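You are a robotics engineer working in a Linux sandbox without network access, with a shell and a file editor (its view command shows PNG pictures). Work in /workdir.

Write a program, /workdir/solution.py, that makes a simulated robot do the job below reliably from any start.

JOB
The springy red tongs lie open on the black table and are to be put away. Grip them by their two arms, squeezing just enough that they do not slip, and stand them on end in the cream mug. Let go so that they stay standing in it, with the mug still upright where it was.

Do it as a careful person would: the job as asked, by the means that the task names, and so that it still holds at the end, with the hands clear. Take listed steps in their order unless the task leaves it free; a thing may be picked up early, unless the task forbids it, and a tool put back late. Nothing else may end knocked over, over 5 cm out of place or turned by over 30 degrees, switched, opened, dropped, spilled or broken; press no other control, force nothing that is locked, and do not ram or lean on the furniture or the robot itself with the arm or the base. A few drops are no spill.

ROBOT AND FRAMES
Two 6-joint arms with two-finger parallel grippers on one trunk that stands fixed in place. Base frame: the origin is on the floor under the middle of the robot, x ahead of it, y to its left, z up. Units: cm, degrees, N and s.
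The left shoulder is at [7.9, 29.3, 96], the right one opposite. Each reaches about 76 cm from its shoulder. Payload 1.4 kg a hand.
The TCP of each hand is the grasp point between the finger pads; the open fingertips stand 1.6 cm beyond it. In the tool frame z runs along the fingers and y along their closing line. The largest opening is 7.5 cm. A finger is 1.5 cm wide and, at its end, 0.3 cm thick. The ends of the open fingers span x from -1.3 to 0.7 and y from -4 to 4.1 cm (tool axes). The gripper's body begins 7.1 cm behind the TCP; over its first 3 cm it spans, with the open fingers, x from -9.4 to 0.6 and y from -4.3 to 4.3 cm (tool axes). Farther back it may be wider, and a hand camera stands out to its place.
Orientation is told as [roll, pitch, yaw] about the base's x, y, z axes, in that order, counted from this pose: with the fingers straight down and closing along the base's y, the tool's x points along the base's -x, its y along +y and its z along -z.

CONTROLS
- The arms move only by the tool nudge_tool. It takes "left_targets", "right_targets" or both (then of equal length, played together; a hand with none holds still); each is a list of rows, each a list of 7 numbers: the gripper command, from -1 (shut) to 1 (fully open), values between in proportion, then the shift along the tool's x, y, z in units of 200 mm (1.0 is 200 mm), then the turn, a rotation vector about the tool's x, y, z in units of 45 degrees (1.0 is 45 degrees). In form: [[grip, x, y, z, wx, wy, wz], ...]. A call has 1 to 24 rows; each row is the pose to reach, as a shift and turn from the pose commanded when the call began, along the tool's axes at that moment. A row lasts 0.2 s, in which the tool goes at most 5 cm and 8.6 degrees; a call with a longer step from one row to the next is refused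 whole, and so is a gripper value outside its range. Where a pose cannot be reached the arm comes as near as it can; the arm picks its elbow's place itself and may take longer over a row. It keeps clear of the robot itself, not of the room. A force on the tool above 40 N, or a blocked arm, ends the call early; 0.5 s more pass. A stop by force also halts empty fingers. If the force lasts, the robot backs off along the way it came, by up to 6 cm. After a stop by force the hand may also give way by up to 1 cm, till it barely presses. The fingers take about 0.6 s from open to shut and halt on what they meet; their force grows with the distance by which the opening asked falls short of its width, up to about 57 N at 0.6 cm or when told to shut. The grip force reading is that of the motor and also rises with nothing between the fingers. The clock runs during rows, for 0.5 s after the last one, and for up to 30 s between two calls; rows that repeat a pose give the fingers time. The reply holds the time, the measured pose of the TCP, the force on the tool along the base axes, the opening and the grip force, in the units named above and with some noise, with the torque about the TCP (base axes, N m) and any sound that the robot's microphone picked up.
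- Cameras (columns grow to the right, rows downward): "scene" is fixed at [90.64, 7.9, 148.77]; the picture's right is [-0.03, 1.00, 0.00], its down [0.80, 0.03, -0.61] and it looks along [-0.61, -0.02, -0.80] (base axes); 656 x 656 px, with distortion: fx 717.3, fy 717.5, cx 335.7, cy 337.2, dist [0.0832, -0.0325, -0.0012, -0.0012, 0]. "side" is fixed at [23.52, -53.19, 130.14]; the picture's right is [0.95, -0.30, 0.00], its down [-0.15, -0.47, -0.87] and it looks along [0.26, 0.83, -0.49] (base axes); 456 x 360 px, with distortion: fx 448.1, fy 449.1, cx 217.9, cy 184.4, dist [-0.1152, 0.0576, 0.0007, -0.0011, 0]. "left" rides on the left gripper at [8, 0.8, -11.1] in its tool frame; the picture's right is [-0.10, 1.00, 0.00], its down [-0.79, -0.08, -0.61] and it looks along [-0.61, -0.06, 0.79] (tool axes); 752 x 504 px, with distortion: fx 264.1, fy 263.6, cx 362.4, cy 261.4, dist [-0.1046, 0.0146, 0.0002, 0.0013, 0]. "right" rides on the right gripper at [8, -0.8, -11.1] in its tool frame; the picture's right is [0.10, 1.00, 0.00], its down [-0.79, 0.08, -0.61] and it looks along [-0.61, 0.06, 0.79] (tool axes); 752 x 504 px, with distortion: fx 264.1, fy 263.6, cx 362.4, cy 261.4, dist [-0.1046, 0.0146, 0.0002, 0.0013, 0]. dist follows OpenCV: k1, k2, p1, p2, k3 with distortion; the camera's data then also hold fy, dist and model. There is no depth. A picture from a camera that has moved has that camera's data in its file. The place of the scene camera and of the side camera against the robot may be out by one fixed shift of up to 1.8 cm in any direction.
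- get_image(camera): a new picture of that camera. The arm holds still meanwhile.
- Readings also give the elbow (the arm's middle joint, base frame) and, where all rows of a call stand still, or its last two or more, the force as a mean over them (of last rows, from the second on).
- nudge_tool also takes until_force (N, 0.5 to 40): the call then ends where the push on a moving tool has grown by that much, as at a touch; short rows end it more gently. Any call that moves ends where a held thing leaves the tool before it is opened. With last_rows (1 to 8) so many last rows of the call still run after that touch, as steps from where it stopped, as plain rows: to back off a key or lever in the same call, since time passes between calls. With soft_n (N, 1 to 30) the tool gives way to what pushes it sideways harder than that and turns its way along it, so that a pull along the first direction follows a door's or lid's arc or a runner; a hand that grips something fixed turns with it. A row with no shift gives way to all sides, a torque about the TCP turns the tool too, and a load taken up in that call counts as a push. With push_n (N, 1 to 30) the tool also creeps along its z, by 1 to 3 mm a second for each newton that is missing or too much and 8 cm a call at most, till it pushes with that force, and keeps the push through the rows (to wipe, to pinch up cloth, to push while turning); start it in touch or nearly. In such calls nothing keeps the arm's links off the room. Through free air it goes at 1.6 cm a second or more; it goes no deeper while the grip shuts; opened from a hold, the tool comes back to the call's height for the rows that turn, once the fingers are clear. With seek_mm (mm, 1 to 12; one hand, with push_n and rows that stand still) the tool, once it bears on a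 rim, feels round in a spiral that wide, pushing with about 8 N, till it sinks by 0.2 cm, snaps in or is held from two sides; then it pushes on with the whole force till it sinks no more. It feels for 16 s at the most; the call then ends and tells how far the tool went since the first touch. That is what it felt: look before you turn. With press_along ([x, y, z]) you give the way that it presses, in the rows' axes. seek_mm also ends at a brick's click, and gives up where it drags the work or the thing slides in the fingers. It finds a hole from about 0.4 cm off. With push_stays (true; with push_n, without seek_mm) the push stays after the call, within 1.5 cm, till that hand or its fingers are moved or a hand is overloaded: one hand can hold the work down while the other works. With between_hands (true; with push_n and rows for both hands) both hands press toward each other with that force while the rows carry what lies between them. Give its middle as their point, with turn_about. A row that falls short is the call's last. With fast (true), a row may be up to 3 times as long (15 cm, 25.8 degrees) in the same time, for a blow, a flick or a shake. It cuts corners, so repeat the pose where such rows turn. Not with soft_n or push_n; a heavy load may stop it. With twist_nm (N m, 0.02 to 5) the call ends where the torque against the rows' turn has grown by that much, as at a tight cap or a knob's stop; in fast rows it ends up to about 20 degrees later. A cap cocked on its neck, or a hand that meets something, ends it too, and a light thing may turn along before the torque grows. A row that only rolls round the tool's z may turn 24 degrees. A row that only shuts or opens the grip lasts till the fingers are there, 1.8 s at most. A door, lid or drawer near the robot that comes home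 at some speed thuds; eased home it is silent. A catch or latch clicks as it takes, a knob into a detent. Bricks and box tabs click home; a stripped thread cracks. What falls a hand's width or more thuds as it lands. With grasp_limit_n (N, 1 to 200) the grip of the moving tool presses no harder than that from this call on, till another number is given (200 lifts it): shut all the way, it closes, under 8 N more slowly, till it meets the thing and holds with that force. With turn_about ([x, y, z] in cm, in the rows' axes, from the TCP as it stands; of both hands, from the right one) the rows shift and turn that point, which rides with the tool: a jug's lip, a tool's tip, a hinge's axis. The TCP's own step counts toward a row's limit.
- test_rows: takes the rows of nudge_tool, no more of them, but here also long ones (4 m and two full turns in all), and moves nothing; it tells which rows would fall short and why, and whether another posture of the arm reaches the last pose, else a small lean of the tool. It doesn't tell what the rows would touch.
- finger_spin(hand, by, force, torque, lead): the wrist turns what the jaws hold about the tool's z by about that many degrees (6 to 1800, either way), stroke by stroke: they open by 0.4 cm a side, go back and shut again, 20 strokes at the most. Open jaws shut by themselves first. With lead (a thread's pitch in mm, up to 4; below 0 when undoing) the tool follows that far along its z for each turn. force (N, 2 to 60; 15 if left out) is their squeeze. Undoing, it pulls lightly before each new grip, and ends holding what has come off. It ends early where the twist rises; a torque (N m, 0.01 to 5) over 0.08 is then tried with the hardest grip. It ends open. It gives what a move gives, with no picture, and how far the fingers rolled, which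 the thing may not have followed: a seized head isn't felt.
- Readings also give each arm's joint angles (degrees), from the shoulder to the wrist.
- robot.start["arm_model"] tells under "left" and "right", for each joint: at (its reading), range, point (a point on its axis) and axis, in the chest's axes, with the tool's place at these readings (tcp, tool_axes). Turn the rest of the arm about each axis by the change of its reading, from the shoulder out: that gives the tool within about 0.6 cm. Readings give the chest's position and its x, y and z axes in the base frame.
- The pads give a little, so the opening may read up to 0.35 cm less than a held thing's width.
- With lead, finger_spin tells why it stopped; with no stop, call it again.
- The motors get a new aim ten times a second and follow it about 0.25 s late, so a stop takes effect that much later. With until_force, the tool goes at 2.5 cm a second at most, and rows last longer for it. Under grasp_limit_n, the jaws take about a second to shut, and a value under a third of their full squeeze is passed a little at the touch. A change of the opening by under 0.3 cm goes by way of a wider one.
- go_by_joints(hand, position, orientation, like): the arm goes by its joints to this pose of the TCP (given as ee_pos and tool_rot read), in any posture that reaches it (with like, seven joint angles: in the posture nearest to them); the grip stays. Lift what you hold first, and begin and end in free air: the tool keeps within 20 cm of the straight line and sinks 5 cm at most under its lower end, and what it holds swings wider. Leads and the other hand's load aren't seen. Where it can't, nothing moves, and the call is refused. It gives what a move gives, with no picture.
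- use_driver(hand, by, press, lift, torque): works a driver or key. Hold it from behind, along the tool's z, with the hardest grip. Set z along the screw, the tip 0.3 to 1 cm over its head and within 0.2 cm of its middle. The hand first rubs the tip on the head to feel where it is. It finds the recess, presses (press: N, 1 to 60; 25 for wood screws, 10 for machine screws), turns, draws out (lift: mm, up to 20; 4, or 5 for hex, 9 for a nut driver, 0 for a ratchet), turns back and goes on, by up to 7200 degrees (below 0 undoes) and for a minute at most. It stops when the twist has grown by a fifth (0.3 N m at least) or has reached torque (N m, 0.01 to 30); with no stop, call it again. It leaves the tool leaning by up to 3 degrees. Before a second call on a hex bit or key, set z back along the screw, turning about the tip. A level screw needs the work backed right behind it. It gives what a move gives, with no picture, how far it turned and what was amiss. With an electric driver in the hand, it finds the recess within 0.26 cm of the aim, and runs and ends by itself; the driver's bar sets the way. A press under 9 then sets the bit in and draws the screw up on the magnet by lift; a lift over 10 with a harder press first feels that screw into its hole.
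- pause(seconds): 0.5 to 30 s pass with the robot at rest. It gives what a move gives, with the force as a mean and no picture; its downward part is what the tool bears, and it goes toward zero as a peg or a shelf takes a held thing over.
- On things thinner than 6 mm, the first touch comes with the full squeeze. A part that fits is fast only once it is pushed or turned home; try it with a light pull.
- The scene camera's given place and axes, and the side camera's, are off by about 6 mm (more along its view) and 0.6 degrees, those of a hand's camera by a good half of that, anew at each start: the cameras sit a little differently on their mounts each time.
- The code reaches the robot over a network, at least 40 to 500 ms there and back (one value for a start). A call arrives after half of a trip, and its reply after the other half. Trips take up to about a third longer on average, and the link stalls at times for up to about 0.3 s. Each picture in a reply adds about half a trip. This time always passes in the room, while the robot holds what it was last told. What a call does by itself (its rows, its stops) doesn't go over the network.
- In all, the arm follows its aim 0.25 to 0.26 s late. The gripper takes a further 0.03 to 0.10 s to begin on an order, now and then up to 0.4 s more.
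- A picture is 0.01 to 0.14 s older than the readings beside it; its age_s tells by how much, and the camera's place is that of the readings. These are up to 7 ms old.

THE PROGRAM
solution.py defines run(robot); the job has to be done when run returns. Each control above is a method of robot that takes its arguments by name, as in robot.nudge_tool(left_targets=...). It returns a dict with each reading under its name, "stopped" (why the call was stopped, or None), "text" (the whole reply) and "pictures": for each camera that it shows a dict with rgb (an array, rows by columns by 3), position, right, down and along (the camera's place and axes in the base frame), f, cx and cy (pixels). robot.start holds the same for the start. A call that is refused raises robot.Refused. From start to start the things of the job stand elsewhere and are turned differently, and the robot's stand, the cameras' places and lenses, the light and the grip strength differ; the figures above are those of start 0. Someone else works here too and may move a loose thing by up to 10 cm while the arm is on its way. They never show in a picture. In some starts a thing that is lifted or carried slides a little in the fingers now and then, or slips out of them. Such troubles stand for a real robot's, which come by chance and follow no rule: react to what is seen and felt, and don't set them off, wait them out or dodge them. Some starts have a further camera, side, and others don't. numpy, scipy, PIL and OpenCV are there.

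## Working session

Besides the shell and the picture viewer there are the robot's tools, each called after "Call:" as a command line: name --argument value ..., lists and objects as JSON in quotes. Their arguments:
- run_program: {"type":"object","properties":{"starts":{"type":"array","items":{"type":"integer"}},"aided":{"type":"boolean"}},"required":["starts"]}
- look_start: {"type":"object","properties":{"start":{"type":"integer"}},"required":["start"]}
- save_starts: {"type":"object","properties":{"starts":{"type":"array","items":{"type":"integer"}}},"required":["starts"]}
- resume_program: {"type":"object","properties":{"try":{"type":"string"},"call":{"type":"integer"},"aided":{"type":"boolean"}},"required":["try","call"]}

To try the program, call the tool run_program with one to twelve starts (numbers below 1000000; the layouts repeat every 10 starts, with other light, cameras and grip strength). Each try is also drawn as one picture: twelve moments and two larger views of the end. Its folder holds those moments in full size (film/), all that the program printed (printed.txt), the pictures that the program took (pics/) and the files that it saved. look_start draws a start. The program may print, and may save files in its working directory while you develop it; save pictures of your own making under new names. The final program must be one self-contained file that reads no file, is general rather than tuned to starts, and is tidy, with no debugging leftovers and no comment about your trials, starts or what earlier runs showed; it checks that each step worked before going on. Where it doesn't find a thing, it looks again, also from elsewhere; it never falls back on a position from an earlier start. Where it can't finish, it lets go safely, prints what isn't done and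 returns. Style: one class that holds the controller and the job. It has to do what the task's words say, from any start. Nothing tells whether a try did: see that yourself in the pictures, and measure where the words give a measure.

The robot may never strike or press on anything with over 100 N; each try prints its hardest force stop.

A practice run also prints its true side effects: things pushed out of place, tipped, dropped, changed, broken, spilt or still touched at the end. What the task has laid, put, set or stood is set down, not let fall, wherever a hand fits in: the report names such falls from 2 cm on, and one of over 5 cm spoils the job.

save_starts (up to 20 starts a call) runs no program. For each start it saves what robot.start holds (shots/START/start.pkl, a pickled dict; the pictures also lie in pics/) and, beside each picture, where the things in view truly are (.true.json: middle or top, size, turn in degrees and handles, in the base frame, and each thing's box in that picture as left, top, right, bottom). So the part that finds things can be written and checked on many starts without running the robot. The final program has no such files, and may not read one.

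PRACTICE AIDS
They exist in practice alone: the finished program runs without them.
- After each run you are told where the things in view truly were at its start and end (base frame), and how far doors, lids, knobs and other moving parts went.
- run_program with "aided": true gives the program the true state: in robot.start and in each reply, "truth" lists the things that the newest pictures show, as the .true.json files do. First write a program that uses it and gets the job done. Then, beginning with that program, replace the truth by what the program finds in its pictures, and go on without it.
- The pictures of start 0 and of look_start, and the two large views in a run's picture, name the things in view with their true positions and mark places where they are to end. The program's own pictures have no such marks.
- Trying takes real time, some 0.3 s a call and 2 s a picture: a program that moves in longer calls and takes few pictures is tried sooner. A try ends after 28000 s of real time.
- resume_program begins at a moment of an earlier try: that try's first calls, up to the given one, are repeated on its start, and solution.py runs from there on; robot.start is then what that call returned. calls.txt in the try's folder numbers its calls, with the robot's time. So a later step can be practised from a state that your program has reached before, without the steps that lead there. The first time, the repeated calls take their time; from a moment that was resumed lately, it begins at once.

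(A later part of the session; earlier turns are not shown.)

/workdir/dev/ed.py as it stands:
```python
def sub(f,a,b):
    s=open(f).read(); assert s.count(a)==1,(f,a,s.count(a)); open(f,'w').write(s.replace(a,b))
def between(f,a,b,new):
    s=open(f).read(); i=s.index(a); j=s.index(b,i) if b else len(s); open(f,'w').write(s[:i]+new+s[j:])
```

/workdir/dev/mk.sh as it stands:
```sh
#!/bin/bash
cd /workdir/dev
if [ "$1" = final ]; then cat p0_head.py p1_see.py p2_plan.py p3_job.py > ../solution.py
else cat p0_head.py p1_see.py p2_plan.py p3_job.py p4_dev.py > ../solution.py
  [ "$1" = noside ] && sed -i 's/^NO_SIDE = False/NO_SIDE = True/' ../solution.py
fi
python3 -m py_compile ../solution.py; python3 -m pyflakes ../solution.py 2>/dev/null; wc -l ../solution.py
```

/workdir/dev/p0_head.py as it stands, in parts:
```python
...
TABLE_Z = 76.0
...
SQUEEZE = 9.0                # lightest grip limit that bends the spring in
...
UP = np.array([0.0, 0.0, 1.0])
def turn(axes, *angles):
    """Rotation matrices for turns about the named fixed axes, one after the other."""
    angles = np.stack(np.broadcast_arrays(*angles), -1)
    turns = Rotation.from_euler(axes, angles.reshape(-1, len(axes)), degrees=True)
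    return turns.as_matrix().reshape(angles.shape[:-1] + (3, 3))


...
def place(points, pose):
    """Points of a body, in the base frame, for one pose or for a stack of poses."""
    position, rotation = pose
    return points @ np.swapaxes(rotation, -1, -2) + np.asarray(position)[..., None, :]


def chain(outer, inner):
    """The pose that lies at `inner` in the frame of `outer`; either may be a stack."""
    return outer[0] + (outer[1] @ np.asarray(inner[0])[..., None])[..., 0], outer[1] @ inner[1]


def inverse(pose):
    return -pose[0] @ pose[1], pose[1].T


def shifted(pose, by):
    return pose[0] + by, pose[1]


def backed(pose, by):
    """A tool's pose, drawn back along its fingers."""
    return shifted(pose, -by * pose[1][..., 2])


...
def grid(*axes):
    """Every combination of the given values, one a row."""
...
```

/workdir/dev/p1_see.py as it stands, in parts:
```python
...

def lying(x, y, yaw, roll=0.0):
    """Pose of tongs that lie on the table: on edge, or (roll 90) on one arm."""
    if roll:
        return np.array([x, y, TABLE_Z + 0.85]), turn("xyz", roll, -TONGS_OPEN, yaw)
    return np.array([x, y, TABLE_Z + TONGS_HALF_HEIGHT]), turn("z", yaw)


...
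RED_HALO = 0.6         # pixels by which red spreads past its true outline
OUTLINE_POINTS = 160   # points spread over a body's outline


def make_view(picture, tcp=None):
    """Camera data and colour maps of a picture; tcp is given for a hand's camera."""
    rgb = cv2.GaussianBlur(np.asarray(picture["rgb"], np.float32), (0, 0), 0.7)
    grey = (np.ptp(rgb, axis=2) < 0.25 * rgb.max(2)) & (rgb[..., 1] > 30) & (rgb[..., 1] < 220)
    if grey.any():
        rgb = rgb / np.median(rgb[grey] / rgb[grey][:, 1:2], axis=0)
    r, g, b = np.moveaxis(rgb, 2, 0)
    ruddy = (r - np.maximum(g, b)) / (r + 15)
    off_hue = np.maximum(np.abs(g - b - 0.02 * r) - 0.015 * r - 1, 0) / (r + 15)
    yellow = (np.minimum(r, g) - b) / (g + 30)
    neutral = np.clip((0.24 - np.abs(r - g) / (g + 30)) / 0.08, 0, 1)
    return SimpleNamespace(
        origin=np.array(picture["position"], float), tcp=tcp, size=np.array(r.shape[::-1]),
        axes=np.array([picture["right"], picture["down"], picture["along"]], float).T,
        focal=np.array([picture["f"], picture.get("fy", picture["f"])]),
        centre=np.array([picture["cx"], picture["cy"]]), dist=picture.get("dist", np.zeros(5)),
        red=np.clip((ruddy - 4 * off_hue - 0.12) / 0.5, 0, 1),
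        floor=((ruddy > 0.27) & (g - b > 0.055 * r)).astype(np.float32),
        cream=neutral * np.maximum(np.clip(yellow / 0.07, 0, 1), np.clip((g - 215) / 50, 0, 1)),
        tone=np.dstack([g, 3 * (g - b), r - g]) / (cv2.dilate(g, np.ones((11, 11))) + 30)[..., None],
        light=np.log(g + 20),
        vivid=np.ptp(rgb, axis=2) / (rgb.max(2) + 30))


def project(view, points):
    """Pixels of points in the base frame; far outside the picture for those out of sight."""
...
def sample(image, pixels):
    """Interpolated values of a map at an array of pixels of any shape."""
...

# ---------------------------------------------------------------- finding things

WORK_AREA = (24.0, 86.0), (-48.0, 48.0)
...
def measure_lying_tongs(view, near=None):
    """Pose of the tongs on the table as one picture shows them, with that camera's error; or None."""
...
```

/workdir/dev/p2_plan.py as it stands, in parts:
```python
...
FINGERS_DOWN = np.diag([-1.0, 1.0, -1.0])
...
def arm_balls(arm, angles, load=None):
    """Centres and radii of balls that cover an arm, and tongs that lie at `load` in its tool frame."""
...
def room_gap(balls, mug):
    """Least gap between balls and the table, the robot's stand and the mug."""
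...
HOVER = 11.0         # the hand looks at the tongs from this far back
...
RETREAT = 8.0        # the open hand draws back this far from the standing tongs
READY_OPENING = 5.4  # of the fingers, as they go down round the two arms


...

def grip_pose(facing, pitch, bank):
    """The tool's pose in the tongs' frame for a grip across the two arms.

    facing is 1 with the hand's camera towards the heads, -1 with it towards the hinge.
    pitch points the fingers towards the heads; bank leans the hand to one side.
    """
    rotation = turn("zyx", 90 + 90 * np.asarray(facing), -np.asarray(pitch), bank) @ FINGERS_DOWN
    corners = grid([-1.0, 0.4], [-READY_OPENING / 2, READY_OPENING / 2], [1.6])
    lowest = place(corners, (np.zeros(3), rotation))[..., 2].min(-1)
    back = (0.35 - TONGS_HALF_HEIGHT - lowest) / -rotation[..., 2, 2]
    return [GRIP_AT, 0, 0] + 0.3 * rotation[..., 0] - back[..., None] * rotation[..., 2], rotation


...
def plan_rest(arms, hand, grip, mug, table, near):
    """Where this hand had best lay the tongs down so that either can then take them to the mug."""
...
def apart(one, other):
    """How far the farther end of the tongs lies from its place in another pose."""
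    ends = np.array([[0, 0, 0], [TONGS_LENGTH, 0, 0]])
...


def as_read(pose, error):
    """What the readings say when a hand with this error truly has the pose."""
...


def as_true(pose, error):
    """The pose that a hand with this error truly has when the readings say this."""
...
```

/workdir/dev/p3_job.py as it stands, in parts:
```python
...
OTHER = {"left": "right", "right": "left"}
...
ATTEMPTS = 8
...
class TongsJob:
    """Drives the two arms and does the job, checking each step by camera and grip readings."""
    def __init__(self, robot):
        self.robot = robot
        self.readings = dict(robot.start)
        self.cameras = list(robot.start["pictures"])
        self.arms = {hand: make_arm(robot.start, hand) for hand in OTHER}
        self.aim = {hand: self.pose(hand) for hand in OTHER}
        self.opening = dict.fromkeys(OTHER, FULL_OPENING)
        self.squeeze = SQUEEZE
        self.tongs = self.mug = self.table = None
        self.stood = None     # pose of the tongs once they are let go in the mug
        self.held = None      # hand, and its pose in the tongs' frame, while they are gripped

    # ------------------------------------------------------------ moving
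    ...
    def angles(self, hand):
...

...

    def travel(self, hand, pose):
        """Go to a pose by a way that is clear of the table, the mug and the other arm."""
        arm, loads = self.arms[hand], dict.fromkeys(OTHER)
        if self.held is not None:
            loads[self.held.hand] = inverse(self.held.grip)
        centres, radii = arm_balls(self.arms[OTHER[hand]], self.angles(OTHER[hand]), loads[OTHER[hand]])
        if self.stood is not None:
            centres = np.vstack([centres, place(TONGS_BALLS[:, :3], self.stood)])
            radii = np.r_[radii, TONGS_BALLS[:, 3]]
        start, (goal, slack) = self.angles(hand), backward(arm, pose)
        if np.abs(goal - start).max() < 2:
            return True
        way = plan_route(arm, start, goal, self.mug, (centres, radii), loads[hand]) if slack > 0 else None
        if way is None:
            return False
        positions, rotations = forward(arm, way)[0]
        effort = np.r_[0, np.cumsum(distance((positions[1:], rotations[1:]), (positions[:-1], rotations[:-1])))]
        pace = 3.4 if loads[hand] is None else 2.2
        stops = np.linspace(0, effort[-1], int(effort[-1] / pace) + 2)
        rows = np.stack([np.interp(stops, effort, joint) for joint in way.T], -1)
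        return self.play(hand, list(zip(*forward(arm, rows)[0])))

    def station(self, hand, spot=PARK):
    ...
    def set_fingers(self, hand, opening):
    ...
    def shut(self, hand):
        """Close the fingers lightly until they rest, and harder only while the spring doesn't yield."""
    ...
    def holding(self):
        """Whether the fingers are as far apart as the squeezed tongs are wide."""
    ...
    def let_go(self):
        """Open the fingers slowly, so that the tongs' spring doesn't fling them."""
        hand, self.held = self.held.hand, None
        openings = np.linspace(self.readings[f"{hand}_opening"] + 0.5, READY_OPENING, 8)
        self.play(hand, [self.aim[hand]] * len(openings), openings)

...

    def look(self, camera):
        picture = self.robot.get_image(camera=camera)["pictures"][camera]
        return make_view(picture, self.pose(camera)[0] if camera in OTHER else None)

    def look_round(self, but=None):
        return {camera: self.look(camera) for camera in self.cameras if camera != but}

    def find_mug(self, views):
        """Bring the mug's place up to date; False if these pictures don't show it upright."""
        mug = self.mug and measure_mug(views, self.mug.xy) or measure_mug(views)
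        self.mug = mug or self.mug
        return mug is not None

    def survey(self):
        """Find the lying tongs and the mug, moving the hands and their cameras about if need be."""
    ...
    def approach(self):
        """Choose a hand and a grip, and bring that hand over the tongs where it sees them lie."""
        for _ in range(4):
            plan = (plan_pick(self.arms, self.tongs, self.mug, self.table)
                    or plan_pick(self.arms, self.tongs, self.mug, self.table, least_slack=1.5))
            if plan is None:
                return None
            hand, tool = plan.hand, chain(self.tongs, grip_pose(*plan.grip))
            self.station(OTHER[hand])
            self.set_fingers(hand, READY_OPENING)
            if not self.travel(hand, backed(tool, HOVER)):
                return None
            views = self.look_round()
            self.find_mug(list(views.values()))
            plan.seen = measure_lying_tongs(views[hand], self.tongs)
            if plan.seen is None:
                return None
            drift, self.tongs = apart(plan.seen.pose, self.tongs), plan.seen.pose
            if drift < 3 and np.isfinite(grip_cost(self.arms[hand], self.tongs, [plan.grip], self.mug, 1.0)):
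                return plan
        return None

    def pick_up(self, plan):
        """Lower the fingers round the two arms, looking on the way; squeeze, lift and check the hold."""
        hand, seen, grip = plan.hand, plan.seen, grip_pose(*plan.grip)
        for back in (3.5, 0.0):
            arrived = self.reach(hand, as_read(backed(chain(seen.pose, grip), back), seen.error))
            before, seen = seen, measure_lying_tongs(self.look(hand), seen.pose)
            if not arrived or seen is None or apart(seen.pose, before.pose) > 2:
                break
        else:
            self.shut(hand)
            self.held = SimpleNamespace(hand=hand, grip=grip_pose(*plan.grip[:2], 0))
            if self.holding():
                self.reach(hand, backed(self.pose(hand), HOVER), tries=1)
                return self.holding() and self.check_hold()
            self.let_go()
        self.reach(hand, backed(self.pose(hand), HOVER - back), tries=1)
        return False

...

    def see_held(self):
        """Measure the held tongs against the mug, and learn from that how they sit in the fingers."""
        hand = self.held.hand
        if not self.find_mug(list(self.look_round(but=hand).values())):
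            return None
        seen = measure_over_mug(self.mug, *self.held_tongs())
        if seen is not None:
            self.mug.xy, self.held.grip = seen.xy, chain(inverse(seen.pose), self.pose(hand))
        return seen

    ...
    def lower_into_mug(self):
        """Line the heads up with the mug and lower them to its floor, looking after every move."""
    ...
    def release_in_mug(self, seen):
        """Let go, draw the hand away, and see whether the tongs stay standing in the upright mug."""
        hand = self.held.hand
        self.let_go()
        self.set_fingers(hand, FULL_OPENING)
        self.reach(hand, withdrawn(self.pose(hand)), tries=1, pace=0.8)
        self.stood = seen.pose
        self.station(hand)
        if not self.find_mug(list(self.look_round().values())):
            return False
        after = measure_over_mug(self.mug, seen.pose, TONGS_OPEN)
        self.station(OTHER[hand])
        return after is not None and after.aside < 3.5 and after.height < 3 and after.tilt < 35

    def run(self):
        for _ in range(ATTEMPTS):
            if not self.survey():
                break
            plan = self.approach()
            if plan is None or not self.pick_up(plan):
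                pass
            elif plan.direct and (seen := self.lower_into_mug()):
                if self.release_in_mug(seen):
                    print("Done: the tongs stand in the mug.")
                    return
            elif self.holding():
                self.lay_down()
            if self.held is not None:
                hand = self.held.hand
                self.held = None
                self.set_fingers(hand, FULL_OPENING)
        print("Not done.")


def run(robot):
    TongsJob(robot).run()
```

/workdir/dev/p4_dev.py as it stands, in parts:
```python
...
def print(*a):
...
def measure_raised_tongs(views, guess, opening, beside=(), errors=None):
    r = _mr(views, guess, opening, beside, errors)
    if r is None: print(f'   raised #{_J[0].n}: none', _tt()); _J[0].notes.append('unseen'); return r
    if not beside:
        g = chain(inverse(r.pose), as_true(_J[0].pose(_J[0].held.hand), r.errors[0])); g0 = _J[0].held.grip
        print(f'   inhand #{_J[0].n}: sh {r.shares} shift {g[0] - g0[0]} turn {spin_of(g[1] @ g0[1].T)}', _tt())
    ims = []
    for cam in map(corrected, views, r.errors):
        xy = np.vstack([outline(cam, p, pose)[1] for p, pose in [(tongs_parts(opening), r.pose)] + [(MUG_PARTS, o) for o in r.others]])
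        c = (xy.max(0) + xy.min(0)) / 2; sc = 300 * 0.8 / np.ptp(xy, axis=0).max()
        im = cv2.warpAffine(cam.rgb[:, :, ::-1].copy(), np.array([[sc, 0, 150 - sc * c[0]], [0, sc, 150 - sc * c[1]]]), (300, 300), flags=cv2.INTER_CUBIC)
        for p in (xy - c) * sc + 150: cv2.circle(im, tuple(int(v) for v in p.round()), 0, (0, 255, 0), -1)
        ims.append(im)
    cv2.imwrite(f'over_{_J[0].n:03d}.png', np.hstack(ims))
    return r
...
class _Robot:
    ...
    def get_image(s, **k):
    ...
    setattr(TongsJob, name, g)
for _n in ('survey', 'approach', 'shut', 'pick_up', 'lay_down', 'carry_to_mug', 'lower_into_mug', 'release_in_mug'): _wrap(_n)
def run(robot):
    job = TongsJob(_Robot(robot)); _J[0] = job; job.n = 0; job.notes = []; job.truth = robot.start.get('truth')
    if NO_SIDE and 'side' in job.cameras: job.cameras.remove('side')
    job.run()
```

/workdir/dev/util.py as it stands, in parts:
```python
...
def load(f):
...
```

View /workdir/dev/a.png

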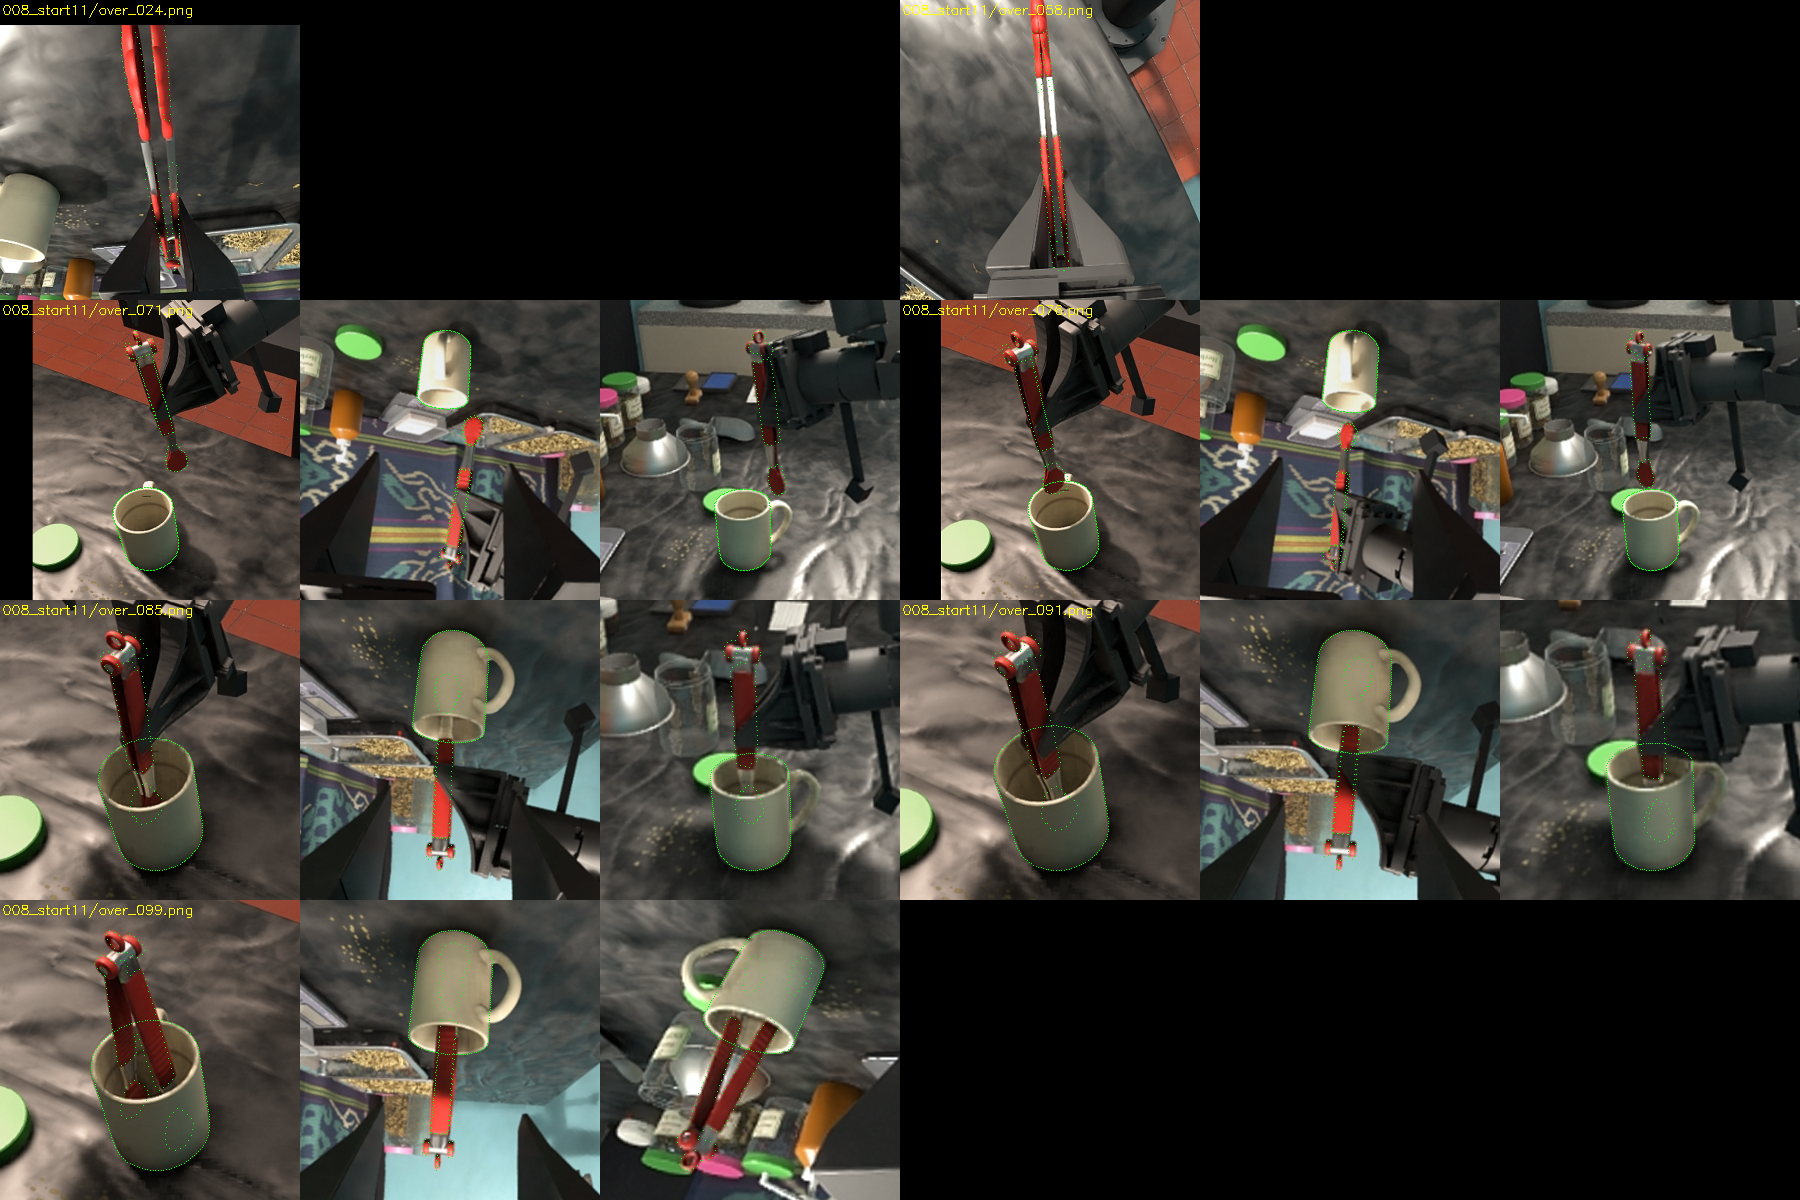

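```bash
cd /workdir/dev && cat > f4.py <<'EOF'
exec(open('util.py').read())
G=grid(*[np.arange(-1.4,1.41,0.1)]*3)
outer=np.c_[np.full(13,0.6),[.39,.48,.55,.63,.76,.92,1.12,1.34,1.56,1.78,1.98,2.17,2.36],np.linspace(1,-5,13)]
back=np.linspace([-1.52,0,0.5],[-3.69,0,-3.0],8)
front=np.linspace([1.41,0,0],[1.1,0,-5],11)
front2=np.linspace([0.7,0,0],[0.7,0,-5],11)
def scores(v,L,tool,opening,E):
    edges=[(e+[0,opening/2,0])*[1,s,1] for e in E for s in(-1,1)]
    al=np.vstack([np.gradient(project(v,place(e,tool)),axis=0) for e in edges]); ac=1.3*al[:,::-1]*[1,-1]/np.linalg.norm(al,axis=1,keepdims=True)
    px=project(v,place(np.vstack(edges)-G[:,None],tool))
    return np.sqrt(np.minimum(np.linalg.norm(sample(L,px+ac)-sample(L,px-ac),axis=-1),0.5)).mean(1)
for run,i in (('008_start7',7),('008_start10',10),('008_start11',11),('008_start12',12),('008_start4',4)):
    s=pickle.load(open(f'../shots/{i}/start.pkl','rb'))
    for h in('left','right'):
        p=s['pictures'][h]; tool=np.array(s[h+'_ee_pos']),turn('xyz',*s[h+'_tool_rot'])@FINGERS_DOWN
        fs=sorted(glob.glob(f'../runs/{run}/pics/*_{h}.png'))[1:9]
        out={}
        for name,E in(('ob',[outer,back]),('obf',[outer,back,front])):
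            tot=-0.01*(G**2).sum(1); row=[]
            for f in fs:
                q=dict(p); q['rgb']=cv2.imread(f)[:,:,::-1]; v=make_view(q); L=np.log(cv2.GaussianBlur(q['rgb'].astype(np.float32),(0,0),0.9)+15)
                t0=time.time(); r,o=max(((scores(v,L,tool,o,E),o) for o in(7.5,5.4)),key=lambda a:a[0].max()); dt=time.time()-t0
                if r.max()<0.36: continue
                tot=tot+r; row.append(f"{o}:{','.join('%.1f'%x for x in G[(r-0.01*(G**2).sum(1)).argmax()])}({r.max():.2f})")
            print(i,h,name,G[tot.argmax()],' '.join(row))
print(dt)
EOF
python3 f4.py
```

```text
7 left ob [ 0.  -0.6  0.6] 7.5:0.1,-0.6,0.2(0.60) 5.4:0.0,-0.6,0.6(0.61) 5.4:0.1,-0.6,0.3(0.62) 5.4:0.0,-0.6,0.5(0.65) 5.4:0.0,-0.6,0.6(0.66) 5.4:0.1,-0.6,0.3(0.63) 5.4:0.0,-0.6,0.6(0.61) 5.4:0.0,-0.6,0.6(0.64)
7 left obf [ 0.  -0.6  0.5] 7.5:0.1,-0.6,0.2(0.53) 5.4:0.0,-0.6,0.6(0.53) 5.4:0.1,-0.6,0.3(0.54) 5.4:0.0,-0.6,0.5(0.56) 5.4:0.0,-0.6,0.5(0.56) 5.4:0.0,-0.6,0.5(0.55) 5.4:0.0,-0.6,0.6(0.53) 5.4:-0.1,-0.6,0.8(0.56)
7 right ob [0.4 0.1 0. ] 7.5:0.4,0.1,-0.1(0.59) 7.5:0.4,0.1,0.0(0.63) 7.5:0.4,0.1,0.0(0.63) 7.5:0.4,0.1,0.0(0.63) 7.5:0.4,0.1,0.0(0.62) 7.5:0.4,0.1,0.0(0.62) 7.5:0.4,0.1,0.0(0.62) 7.5:0.4,0.1,0.0(0.62)
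7 right obf [0.4 0.1 0. ] 7.5:0.4,0.1,-0.1(0.51) 7.5:0.4,0.1,0.0(0.54) 7.5:0.4,0.1,0.0(0.54) 7.5:0.4,0.1,0.0(0.54) 7.5:0.4,0.1,0.0(0.54) 7.5:0.4,0.1,0.0(0.54) 7.5:0.4,0.1,0.0(0.54) 7.5:0.4,0.1,0.0(0.54)
10 left ob [ 0.1  0.  -1.1] 7.5:0.1,0.0,-1.0(0.56) 5.4:0.0,0.1,-0.7(0.69) 5.4:0.1,0.1,-0.9(0.69) 5.4:0.1,0.0,-1.0(0.58) 5.4:0.0,0.1,-0.7(0.69) 5.4:0.0,0.1,-0.7(0.70) 5.4:0.1,0.0,-1.1(0.69) 5.4:0.1,0.0,-1.1(0.62)
10 left obf [ 0.1  0.  -1.1] 7.5:0.2,0.0,-1.2(0.51) 5.4:0.1,0.0,-1.1(0.58) 5.4:0.1,0.0,-1.0(0.58) 5.4:0.1,0.0,-1.0(0.50) 5.4:0.1,0.0,-1.1(0.59) 5.4:0.1,0.0,-1.1(0.58) 5.4:0.1,0.0,-1.1(0.59) 5.4:0.1,0.0,-1.1(0.52)
10 right ob [ 0.3  0.3 -0.5] 7.5:0.2,0.3,-0.3(0.61) 7.5:0.3,0.3,-0.5(0.62) 7.5:0.3,0.3,-0.4(0.62) 7.5:0.3,0.3,-0.4(0.61) 7.5:0.3,0.3,-0.4(0.62) 7.5:0.3,0.3,-0.5(0.68) 7.5:0.2,0.3,-0.2(0.67) 7.5:0.2,0.2,-0.2(0.63)
10 right obf [ 0.3  0.3 -0.5] 7.5:0.2,0.3,-0.3(0.53) 7.5:0.3,0.3,-0.5(0.53) 7.5:0.3,0.3,-0.4(0.53) 7.5:0.3,0.3,-0.5(0.53) 7.5:0.3,0.3,-0.4(0.53) 7.5:0.3,0.3,-0.5(0.59) 7.5:0.2,0.3,-0.2(0.58) 7.5:0.2,0.2,-0.2(0.56)
11 left ob [ 0.2 -0.3  0.3] 7.5:0.2,-0.3,0.1(0.53) 5.4:0.2,-0.3,0.3(0.68) 5.4:0.2,-0.3,0.3(0.68) 5.4:0.2,-0.3,0.2(0.64) 5.4:0.5,1.1,1.2(0.47) 5.4:1.1,1.2,0.2(0.45) 5.4:0.3,-0.2,-0.1(0.56) 5.4:0.2,-0.3,0.3(0.57)
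11 left obf [ 0.2 -0.3  0.3] 7.5:0.3,-0.3,-0.1(0.49) 5.4:0.2,-0.3,0.3(0.59) 5.4:0.3,-0.3,0.0(0.59) 5.4:0.3,-0.3,0.0(0.56) 5.4:1.1,1.1,0.1(0.41) 5.4:0.8,1.3,0.4(0.40) 5.4:0.1,-0.3,0.5(0.49) 5.4:0.2,-0.3,0.3(0.52)
11 right ob [-0.2  0.1  0.3] 7.5:-0.3,0.1,0.6(0.62) 7.5:-0.2,0.1,0.3(0.61) 7.5:-0.2,0.1,0.4(0.61) 7.5:-0.2,0.1,0.4(0.61) 7.5:-0.2,0.1,0.3(0.61) 7.5:-0.2,0.1,0.3(0.61) 7.5:-0.2,0.1,0.4(0.70) 7.5:-0.2,0.1,0.3(0.70)
11 right obf [-0.2  0.1  0.4] 7.5:-0.3,0.1,0.6(0.54) 7.5:-0.2,0.1,0.5(0.54) 7.5:-0.2,0.1,0.4(0.54) 7.5:-0.2,0.1,0.4(0.54) 7.5:-0.2,0.1,0.4(0.54) 7.5:-0.2,0.1,0.4(0.54) 7.5:-0.2,0.1,0.3(0.60) 7.5:-0.2,0.1,0.3(0.60)
12 left ob [ 0.   0.5 -0.1] 7.5:0.0,0.5,-0.2(0.55) 7.5:0.0,0.5,0.0(0.64) 7.5:0.0,0.5,-0.1(0.64) 5.4:-0.1,0.5,0.3(0.67) 5.4:-0.1,0.5,0.2(0.69) 5.4:-0.1,0.5,0.0(0.68) 5.4:0.2,-1.2,0.0(0.54) 5.4:0.2,-1.2,0.0(0.54)
12 left obf [ 0.   0.5 -0.1] 7.5:0.0,0.5,-0.2(0.49) 7.5:0.0,0.5,-0.1(0.55) 7.5:0.0,0.5,-0.1(0.55) 5.4:0.1,0.5,-0.4(0.60) 5.4:0.0,0.5,0.0(0.62) 5.4:0.1,0.5,-0.4(0.62) 5.4:0.2,-1.2,0.0(0.46) 5.4:0.2,-1.2,0.0(0.46)
12 right ob [-0.2 -0.5  0.1] 7.5:-0.1,-0.5,-0.3(0.62) 5.4:-0.2,-0.5,0.1(0.54) 5.4:-0.2,-0.5,0.0(0.54) 5.4:-0.2,-0.5,0.1(0.53) 5.4:-0.3,-0.5,0.4(0.58) 5.4:-0.2,-0.5,0.0(0.57) 5.4:-0.2,-0.5,0.0(0.57) 5.4:-0.2,-0.5,0.1(0.57)
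12 right obf [-0.2 -0.5  0. ] 7.5:-0.2,-0.5,0.1(0.52) 5.4:-0.1,-0.5,-0.2(0.51) 5.4:-0.1,-0.5,-0.1(0.51) 5.4:-0.1,-0.5,-0.1(0.49) 5.4:-0.2,-0.5,0.0(0.54) 5.4:-0.2,-0.5,0.0(0.54) 5.4:-0.2,-0.5,0.0(0.54) 5.4:-0.2,-0.5,0.0(0.54)
4 left ob [ 0.3  0.  -0.6] 7.5:0.3,0.0,-0.6(0.52) 5.4:0.3,0.0,-0.7(0.63) 5.4:0.2,0.0,-0.4(0.61) 5.4:0.3,0.0,-0.6(0.66) 5.4:1.2,-0.9,0.3(0.38) 5.4:1.2,-0.9,0.3(0.38) 5.4:0.2,0.0,-0.4(0.62) 5.4:0.1,0.0,0.0(0.69)
4 left obf [ 0.3  0.  -0.6] 7.5:0.3,-0.1,-0.6(0.44) 5.4:0.3,0.0,-0.7(0.57) 5.4:0.3,0.0,-0.6(0.55) 5.4:0.3,0.0,-0.6(0.59) 5.4:0.3,0.0,-0.6(0.56) 5.4:0.3,0.0,-0.4(0.58)
4 right ob [-0.1 -0.1  0.3] 7.5:-0.1,-0.1,0.1(0.64) 7.5:-0.1,-0.1,0.3(0.57) 7.5:-0.1,-0.1,0.3(0.58) 7.5:-0.1,-0.1,0.3(0.58) 7.5:-0.1,-0.1,0.3(0.58) 7.5:-0.1,-0.1,0.3(0.58) 7.5:0.0,-0.1,0.2(0.70) 7.5:-0.1,-0.1,0.1(0.71)
4 right obf [-0.1 -0.1  0.3] 7.5:-0.1,-0.1,0.2(0.54) 7.5:-0.1,-0.1,0.3(0.52) 7.5:-0.1,-0.1,0.3(0.52) 7.5:-0.1,-0.1,0.3(0.52) 7.5:-0.1,-0.1,0.3(0.52) 7.5:-0.1,-0.1,0.3(0.52) 7.5:0.0,-0.1,0.1(0.61) 7.5:0.0,-0.1,-0.2(0.62)
0.40715909004211426
```

```bash
cd /workdir/dev && mkdir -p old && cp p?_*.py old/ && cat > x.py <<'EOF'
from ed import *
# --- vision
sub('p1_see.py','''        light=np.log(g + 20),
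''','''        light=np.log(g + 20), shade=np.log(cv2.GaussianBlur(rgb, (0, 0), 0.6) + 15),
''')
sub('p1_see.py','''# ---------------------------------------------------------------- finding things
''','''def mount_scores(view, tool, opening):
    """For each of the MOUNT_SHIFTS of a hand's camera, how well the fingers then fit its picture."""
    edges = [(edge + [0, opening / 2, 0]) * [1, side, 1] for edge in FINGER_EDGES for side in (-1, 1)]
    along = np.vstack([np.gradient(project(view, place(edge, tool)), axis=0) for edge in edges])
    across = 1.3 * along[:, ::-1] * [1, -1] / np.linalg.norm(along, axis=1, keepdims=True)
    pixels = project(view, place(np.vstack(edges) - MOUNT_SHIFTS[:, None], tool))
    step = sample(view.shade, pixels + across) - sample(view.shade, pixels - across)
    return np.sqrt(np.minimum(np.linalg.norm(step, axis=-1), 0.5)).mean(1)


# ---------------------------------------------------------------- finding things
''')
sub('p1_see.py','''

def lying(''','''
# The outer and the rear edge of a finger in the tool frame, with y counted from its pad.
FINGER_EDGES = (np.c_[np.full(13, 0.6),
                      [0.39, 0.48, 0.55, 0.63, 0.76, 0.92, 1.12, 1.34, 1.56, 1.78, 1.98, 2.17, 2.36],
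                      np.linspace(1, -5, 13)],
                np.linspace([-1.52, 0, 0.5], [-3.69, 0, -3.0], 8))


def lying(''')
sub('p1_see.py','''OUTLINE_POINTS = 160   # points spread over a body's outline
''','''OUTLINE_POINTS = 160   # points spread over a body's outline
MOUNT_SHIFTS = grid(*[np.arange(-1.4, 1.41, 0.1)] * 3)   # of a hand's camera from its given place
''')
# --- planning
sub('p2_plan.py','''READY_OPENING = 5.4  # of the fingers, as they go down round the two arms
''','''LOOSE_OPENING = 5.4  # fingers this far apart are clear of the open tongs
''')
sub('p2_plan.py','''def grip_pose(facing, pitch, bank):''','''def ready_opening(bank):
    """The fingers' opening as they go down round the arms: narrower if the hand leans, to spare the table."""
    return np.interp(np.abs(bank), [0, 20], [7.0, LOOSE_OPENING])


def grip_pose(facing, pitch, bank):''')
sub('p2_plan.py','''    corners = grid([-1.0, 0.4], [-READY_OPENING / 2, READY_OPENING / 2], [1.6])
    lowest = place(corners, (np.zeros(3), rotation))[..., 2].min(-1)
''','''    tip = place(np.array([[-1.0, 0, 1.6], [0.4, 0, 1.6]]), (np.zeros(3), rotation))
    lowest = tip[..., 2].min(-1) - ready_opening(bank) / 2 * np.abs(rotation[..., 2, 1])
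''')
sub('p2_plan.py','back = (0.35 - TONGS','back = (0.4 - TONGS')
# --- job
f='p3_job.py'
sub(f,'''        self.squeeze = SQUEEZE
''','''        self.mount = {hand: -0.01 * (MOUNT_SHIFTS ** 2).sum(1) for hand in OTHER}
        self.squeeze = SQUEEZE
''')
sub(f,'''        self.held = None      # hand, and its pose in the tongs' frame, while they are gripped
''','''        self.held = None      # while they are gripped: the hand, its pose in their frame, where it took them
''')
sub(f,'+ 0.5, READY_OPENING, 8)','+ 0.5, LOOSE_OPENING, 8)')
between(f,'    def look(self, camera):','    def look_round','''    def look(self, camera):
        """A new view; a hand's camera is first lined up with the fingers that it sees."""
        self.readings.update(self.robot.get_image(camera=camera))
        if camera not in OTHER:
            return make_view(self.readings["pictures"][camera])
        tool, opening = self.pose(camera), self.readings[f"{camera}_opening"]
        view = make_view(self.readings["pictures"][camera], tool[0])
        if opening > LOOSE_OPENING - 0.5:
            self.mount[camera] += mount_scores(view, tool, opening)
        view.origin += tool[1] @ MOUNT_SHIFTS[self.mount[camera].argmax()]
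        return view

''')
sub(f,'self.set_fingers(hand, READY_OPENING)','self.set_fingers(hand, ready_opening(plan.grip[2]))')
between(f,'    def pick_up(self, plan):','    def see_held','''    def straddle(self, plan):
        """Lower the open fingers round the two arms, looking on the way; False if the tongs aren't there."""
        hand, seen, grip, back = plan.hand, plan.seen, grip_pose(*plan.grip), 3.2
        for _ in range(5):
            arrived = self.reach(hand, as_read(backed(chain(seen.pose, grip), back), seen.error))
            before, seen = seen, measure_lying_tongs(self.look(hand), seen.pose)
            if not arrived or seen is None or apart(seen.pose, before.pose) > 2:
                return False
            if not back:
                return True
            off = chain(inverse(chain(seen.pose, grip)), as_true(self.pose(hand), seen.error))[0]
            if abs(off[1]) < (self.opening[hand] - LOOSE_OPENING) / 2 + 0.35:
                back = 0.0
        return False

    def pick_up(self, plan):
        """Grip the tongs by their two arms and lift them; whether they came along."""
        hand = plan.hand
        if self.straddle(plan):
            self.shut(hand)
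            self.held = SimpleNamespace(hand=hand, grip=grip_pose(*plan.grip[:2], 0), taken_at=self.pose(hand))
            if not self.holding():
                self.let_go()
        self.rise(hand)
        return self.holding()

    def lay_down(self):
        """Lay the held tongs on the table: turned to suit the next grip, or else where they were taken."""
        hand, grip = self.held.hand, self.held.grip
        self.find_mug(list(self.look_round().values()))
        rest = plan_rest(self.arms, hand, grip, self.mug, self.table, self.pose(hand)[0])
        for tool in [chain(rest.pose, grip)] * int(np.isfinite(rest.cost)) + [self.held.taken_at]:
            if self.holding() and self.travel(hand, backed(tool, HOVER)):
                self.reach(hand, backed(tool, 3.0))
                self.reach(hand, backed(tool, 0.1))
                break
        else:
            if self.holding():
                gap = room_gap(arm_balls(self.arms[hand], self.angles(hand), inverse(grip)), self.mug)
                self.reach(hand, shifted(self.pose(hand), -max(gap, 0) * UP), tries=1)
        self.let_go()
        self.rise(hand)

''')
sub(f,'''    def travel(self, hand, pose):''','''    def rise(self, hand):
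        """Draw a hand that is low over the table back along its fingers."""
        pose = self.pose(hand)
        by = HOVER - (pose[0][2] - TABLE_Z - 2)
        if by > 1:
            self.reach(hand, backed(pose, by), tries=1)

    def travel(self, hand, pose):''')
between(f,'    def run(self):','def run(robot)','''    def attempt(self):
        """One go at the job from wherever the tongs lie; what is amiss, or None once it is done."""
        if not self.survey():
            return "the lying tongs and the upright mug were not both found"
        self.stood = None
        plan = self.approach()
        if plan is None:
            return "no hand could be brought over the tongs"
        if not self.pick_up(plan):
            return "the tongs could not be picked up"
        if not plan.direct:
            return "the tongs could not be gripped so that they reach the mug"
        seen = self.lower_into_mug()
        if seen is None:
            return "the tongs could not be lowered into the mug"
        if not self.release_in_mug(seen):
            return "the tongs were let go in the mug, but are not seen standing in it"
        return None

    def run(self):
        for _ in range(ATTEMPTS):
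            try:
                amiss = self.attempt()
            except self.robot.Refused as refusal:
                amiss = f"the robot refused a move ({refusal})"
            if self.held is not None:
                self.lay_down()
            if amiss is None:
                break
        for hand in OTHER:
            self.station(hand)
        print("Done: the tongs stand in the mug." if amiss is None else f"Not done: {amiss}.")


''')
sub(f,'''        self.station(OTHER[hand])
        return after is not None''','''        return after is not None''')
# --- dev hooks
f='p4_dev.py'
between(f,'    if not beside:','    ims = []','')
sub(f,"for _n in ('survey', 'approach', 'shut', 'pick_up',","""_reach = TongsJob.reach
def reach(self, hand, pose, **k):
    n0 = self.n; r = _reach(self, hand, pose, **k)
    print(f'      reach #{self.n} x{self.n - n0} z {pose[0][2]:.1f} miss {self.pose(hand)[0] - pose[0]} lead {self.aim[hand][0] - self.pose(hand)[0]} F {self.readings[hand + "_contact_force"]} op {self.readings[hand + "_opening"]}')
    return r
TongsJob.reach = reach
for _n in ('survey', 'approach', 'straddle', 'shut', 'pick_up',""")
sub(f,"""    job.run()""","""    job.run()
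    print('mounts', [MOUNT_SHIFTS[job.mount[h].argmax()] for h in OTHER])""")
EOF
python3 x.py && ./mk.sh
```

```text
1231 ../solution.py
```

Call:
run_program --starts '[7,10,11,13,14,15]' --aided true

```text
start 7: the program ran to its end; ended at 79 s after 51 calls; force stops 0; side effects: none; picture: runs/010_start7/film.png
truly, at the start (base frame, cm): tongs middle [44.9, 11.7, 77.5], turned -158.0 degrees; mug middle [39.8, -3.7, 80.7], turned -129.0 degrees
truly, at the end (base frame, cm): tongs middle [39.9, -2.8, 87.0], turned 113.0 degrees; used mug top [40.9, -2.3, 76.7], turned -129.0 degrees; mug middle [39.8, -3.7, 80.7], turned -129.0 degrees
truly, parts that move: scale tare button slides from 0 (shut) to 2 (open) mm: -0 at the start, -0 to -0 on the way, -0 at the end; scale power button slides from 0 (shut) to 2 (open) mm: -0 at the start, -0 to -0 on the way, -0 at the end
Done: the tongs stand in the mug. []

start 10: the program ran to its end; ended at 80 s after 55 calls; force stops 0; side effects: none; picture: runs/010_start10/film.png
truly, at the start (base frame, cm): tongs middle [45.7, 6.9, 77.5], turned 53.0 degrees; used mug top [65.8, 4.1, 76.7], turned -97.0 degrees; mug middle [65.6, 2.3, 80.7], turned -97.0 degrees; small screw lid middle [71.0, -14.0, 76.7], turned -90.0 degrees
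truly, at the end (base frame, cm): tongs middle [65.3, 3.1, 86.9], turned 117.0 degrees; used mug top [65.8, 4.1, 76.7], turned -97.0 degrees
truly, parts that move: scale tare button slides from 0 (shut) to 2 (open) mm: -0 at the start, -0 to -0 on the way, -0 at the end; scale power button slides from 0 (shut) to 2 (open) mm: -0 at the start, -0 to -0 on the way, -0 at the end; syrup pump slides from 0 (shut) to 13 (open) mm: -0 at the start, -0 to -0 on the way, -0 at the end
Done: the tongs stand in the mug. ['short']

start 11: the program ran to its end; ended at 110 s after 88 calls; force stops 0; side effects: none; picture: runs/010_start11/film.png
truly, at the start (base frame, cm): tongs middle [58.2, 11.5, 77.5], turned 173.0 degrees; used mug top [59.5, -6.0, 76.7], turned -149.0 degrees; mug middle [58.0, -6.9, 80.7], turned -149.0 degrees; stalk end middle [65.2, 24.8, 76.1], turned 60.0 degrees; leaf crumb middle [66.5, 17.0, 76.1], turned 30.0 degrees; small screw lid middle [66.0, -19.0, 76.7], turned -90.0 degrees; leaf crumb middle [70.0, 7.0, 76.1], turned -80.0 degrees
truly, at the end (base frame, cm): tongs middle [58.9, -6.8, 86.9], turned 36.0 degrees; used mug top [59.5, -6.0, 76.7], turned -149.0 degrees; stalk end middle [65.2, 24.8, 76.1], turned 60.0 degrees; mug middle [58.0, -6.9, 80.7], turned -149.0 degrees; small screw lid middle [66.0, -19.0, 76.7], turned -90.0 degrees
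truly, parts that move: scale tare button slides from 0 (shut) to 2 (open) mm: -0 at the start, -0 to -0 on the way, -0 at the end; scale power button slides from 0 (shut) to 2 (open) mm: -0 at the start, -0 to -0 on the way, -0 at the end; syrup pump slides from 0 (shut) to 13 (open) mm: -0 at the start, -0 to -0 on the way, -0 at the end
Done: the tongs stand in the mug. ['lay_down']

start 13: the program ran to its end; ended at 82 s after 54 calls; force stops 0; side effects: none; picture: runs/010_start13/film.png
truly, at the start (base frame, cm): tongs middle [50.5, 13.2, 77.5], turned 48.0 degrees; used mug top [63.1, -7.3, 76.7], turned 160.0 degrees; mug middle [61.4, -6.7, 80.7], turned 160.0 degrees
truly, at the end (base frame, cm): tongs middle [62.4, -8.2, 86.9], turned -27.0 degrees; used mug top [63.1, -7.3, 76.7], turned 160.0 degrees
truly, parts that move: syrup pump slides from 0 (shut) to 13 (open) mm: -0 at the start, -0 to -0 on the way, -0 at the end
Done: the tongs stand in the mug. []

start 14: the program ran to its end; ended at 75 s after 55 calls; force stops 0; side effects: none; picture: runs/010_start14/film.png
truly, at the start (base frame, cm): tongs middle [59.7, 13.9, 77.5], turned 93.0 degrees; used mug top [63.1, -6.9, 76.7], turned -69.0 degrees; mug middle [63.7, -8.6, 80.7], turned -69.0 degrees
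truly, at the end (base frame, cm): tongs middle [62.3, -7.6, 86.9], turned 149.0 degrees; used mug top [63.1, -6.9, 76.7], turned -69.0 degrees
truly, parts that move: scale tare button slides from 0 (shut) to 2 (open) mm: -0 at the start, -0 to -0 on the way, -0 at the end; scale power button slides from 0 (shut) to 2 (open) mm: -0 at the start, -0 to -0 on the way, -0 at the end; syrup pump slides from 0 (shut) to 13 (open) mm: -0 at the start, -0 to -0 on the way, -0 at the end
Done: the tongs stand in the mug. ['short', 'short']

start 15: the program ran to its end; ended at 88 s after 58 calls; force stops 0; side effects: none; picture: runs/010_start15/film.png
truly, at the start (base frame, cm): tongs middle [60.1, 12.8, 77.5], turned -121.0 degrees; used mug top [44.4, -13.8, 76.7], turned -151.0 degrees; mug middle [42.8, -14.7, 80.7], turned -151.0 degrees; small screw lid middle [71.0, -19.0, 76.7], turned -90.0 degrees
truly, at the end (base frame, cm): tongs middle [43.3, -13.9, 87.0], turned -70.0 degrees; used mug top [44.4, -13.8, 76.7], turned -151.0 degrees; mug middle [42.8, -14.7, 80.7], turned -151.0 degrees
truly, parts that move: scale tare button slides from 0 (shut) to 2 (open) mm: -0 at the start, -0 to -0 on the way, -0 at the end; scale power button slides from 0 (shut) to 2 (open) mm: -0 at the start, -0 to -0 on the way, -0 at the end
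Done: the tongs stand in the mug. []
```

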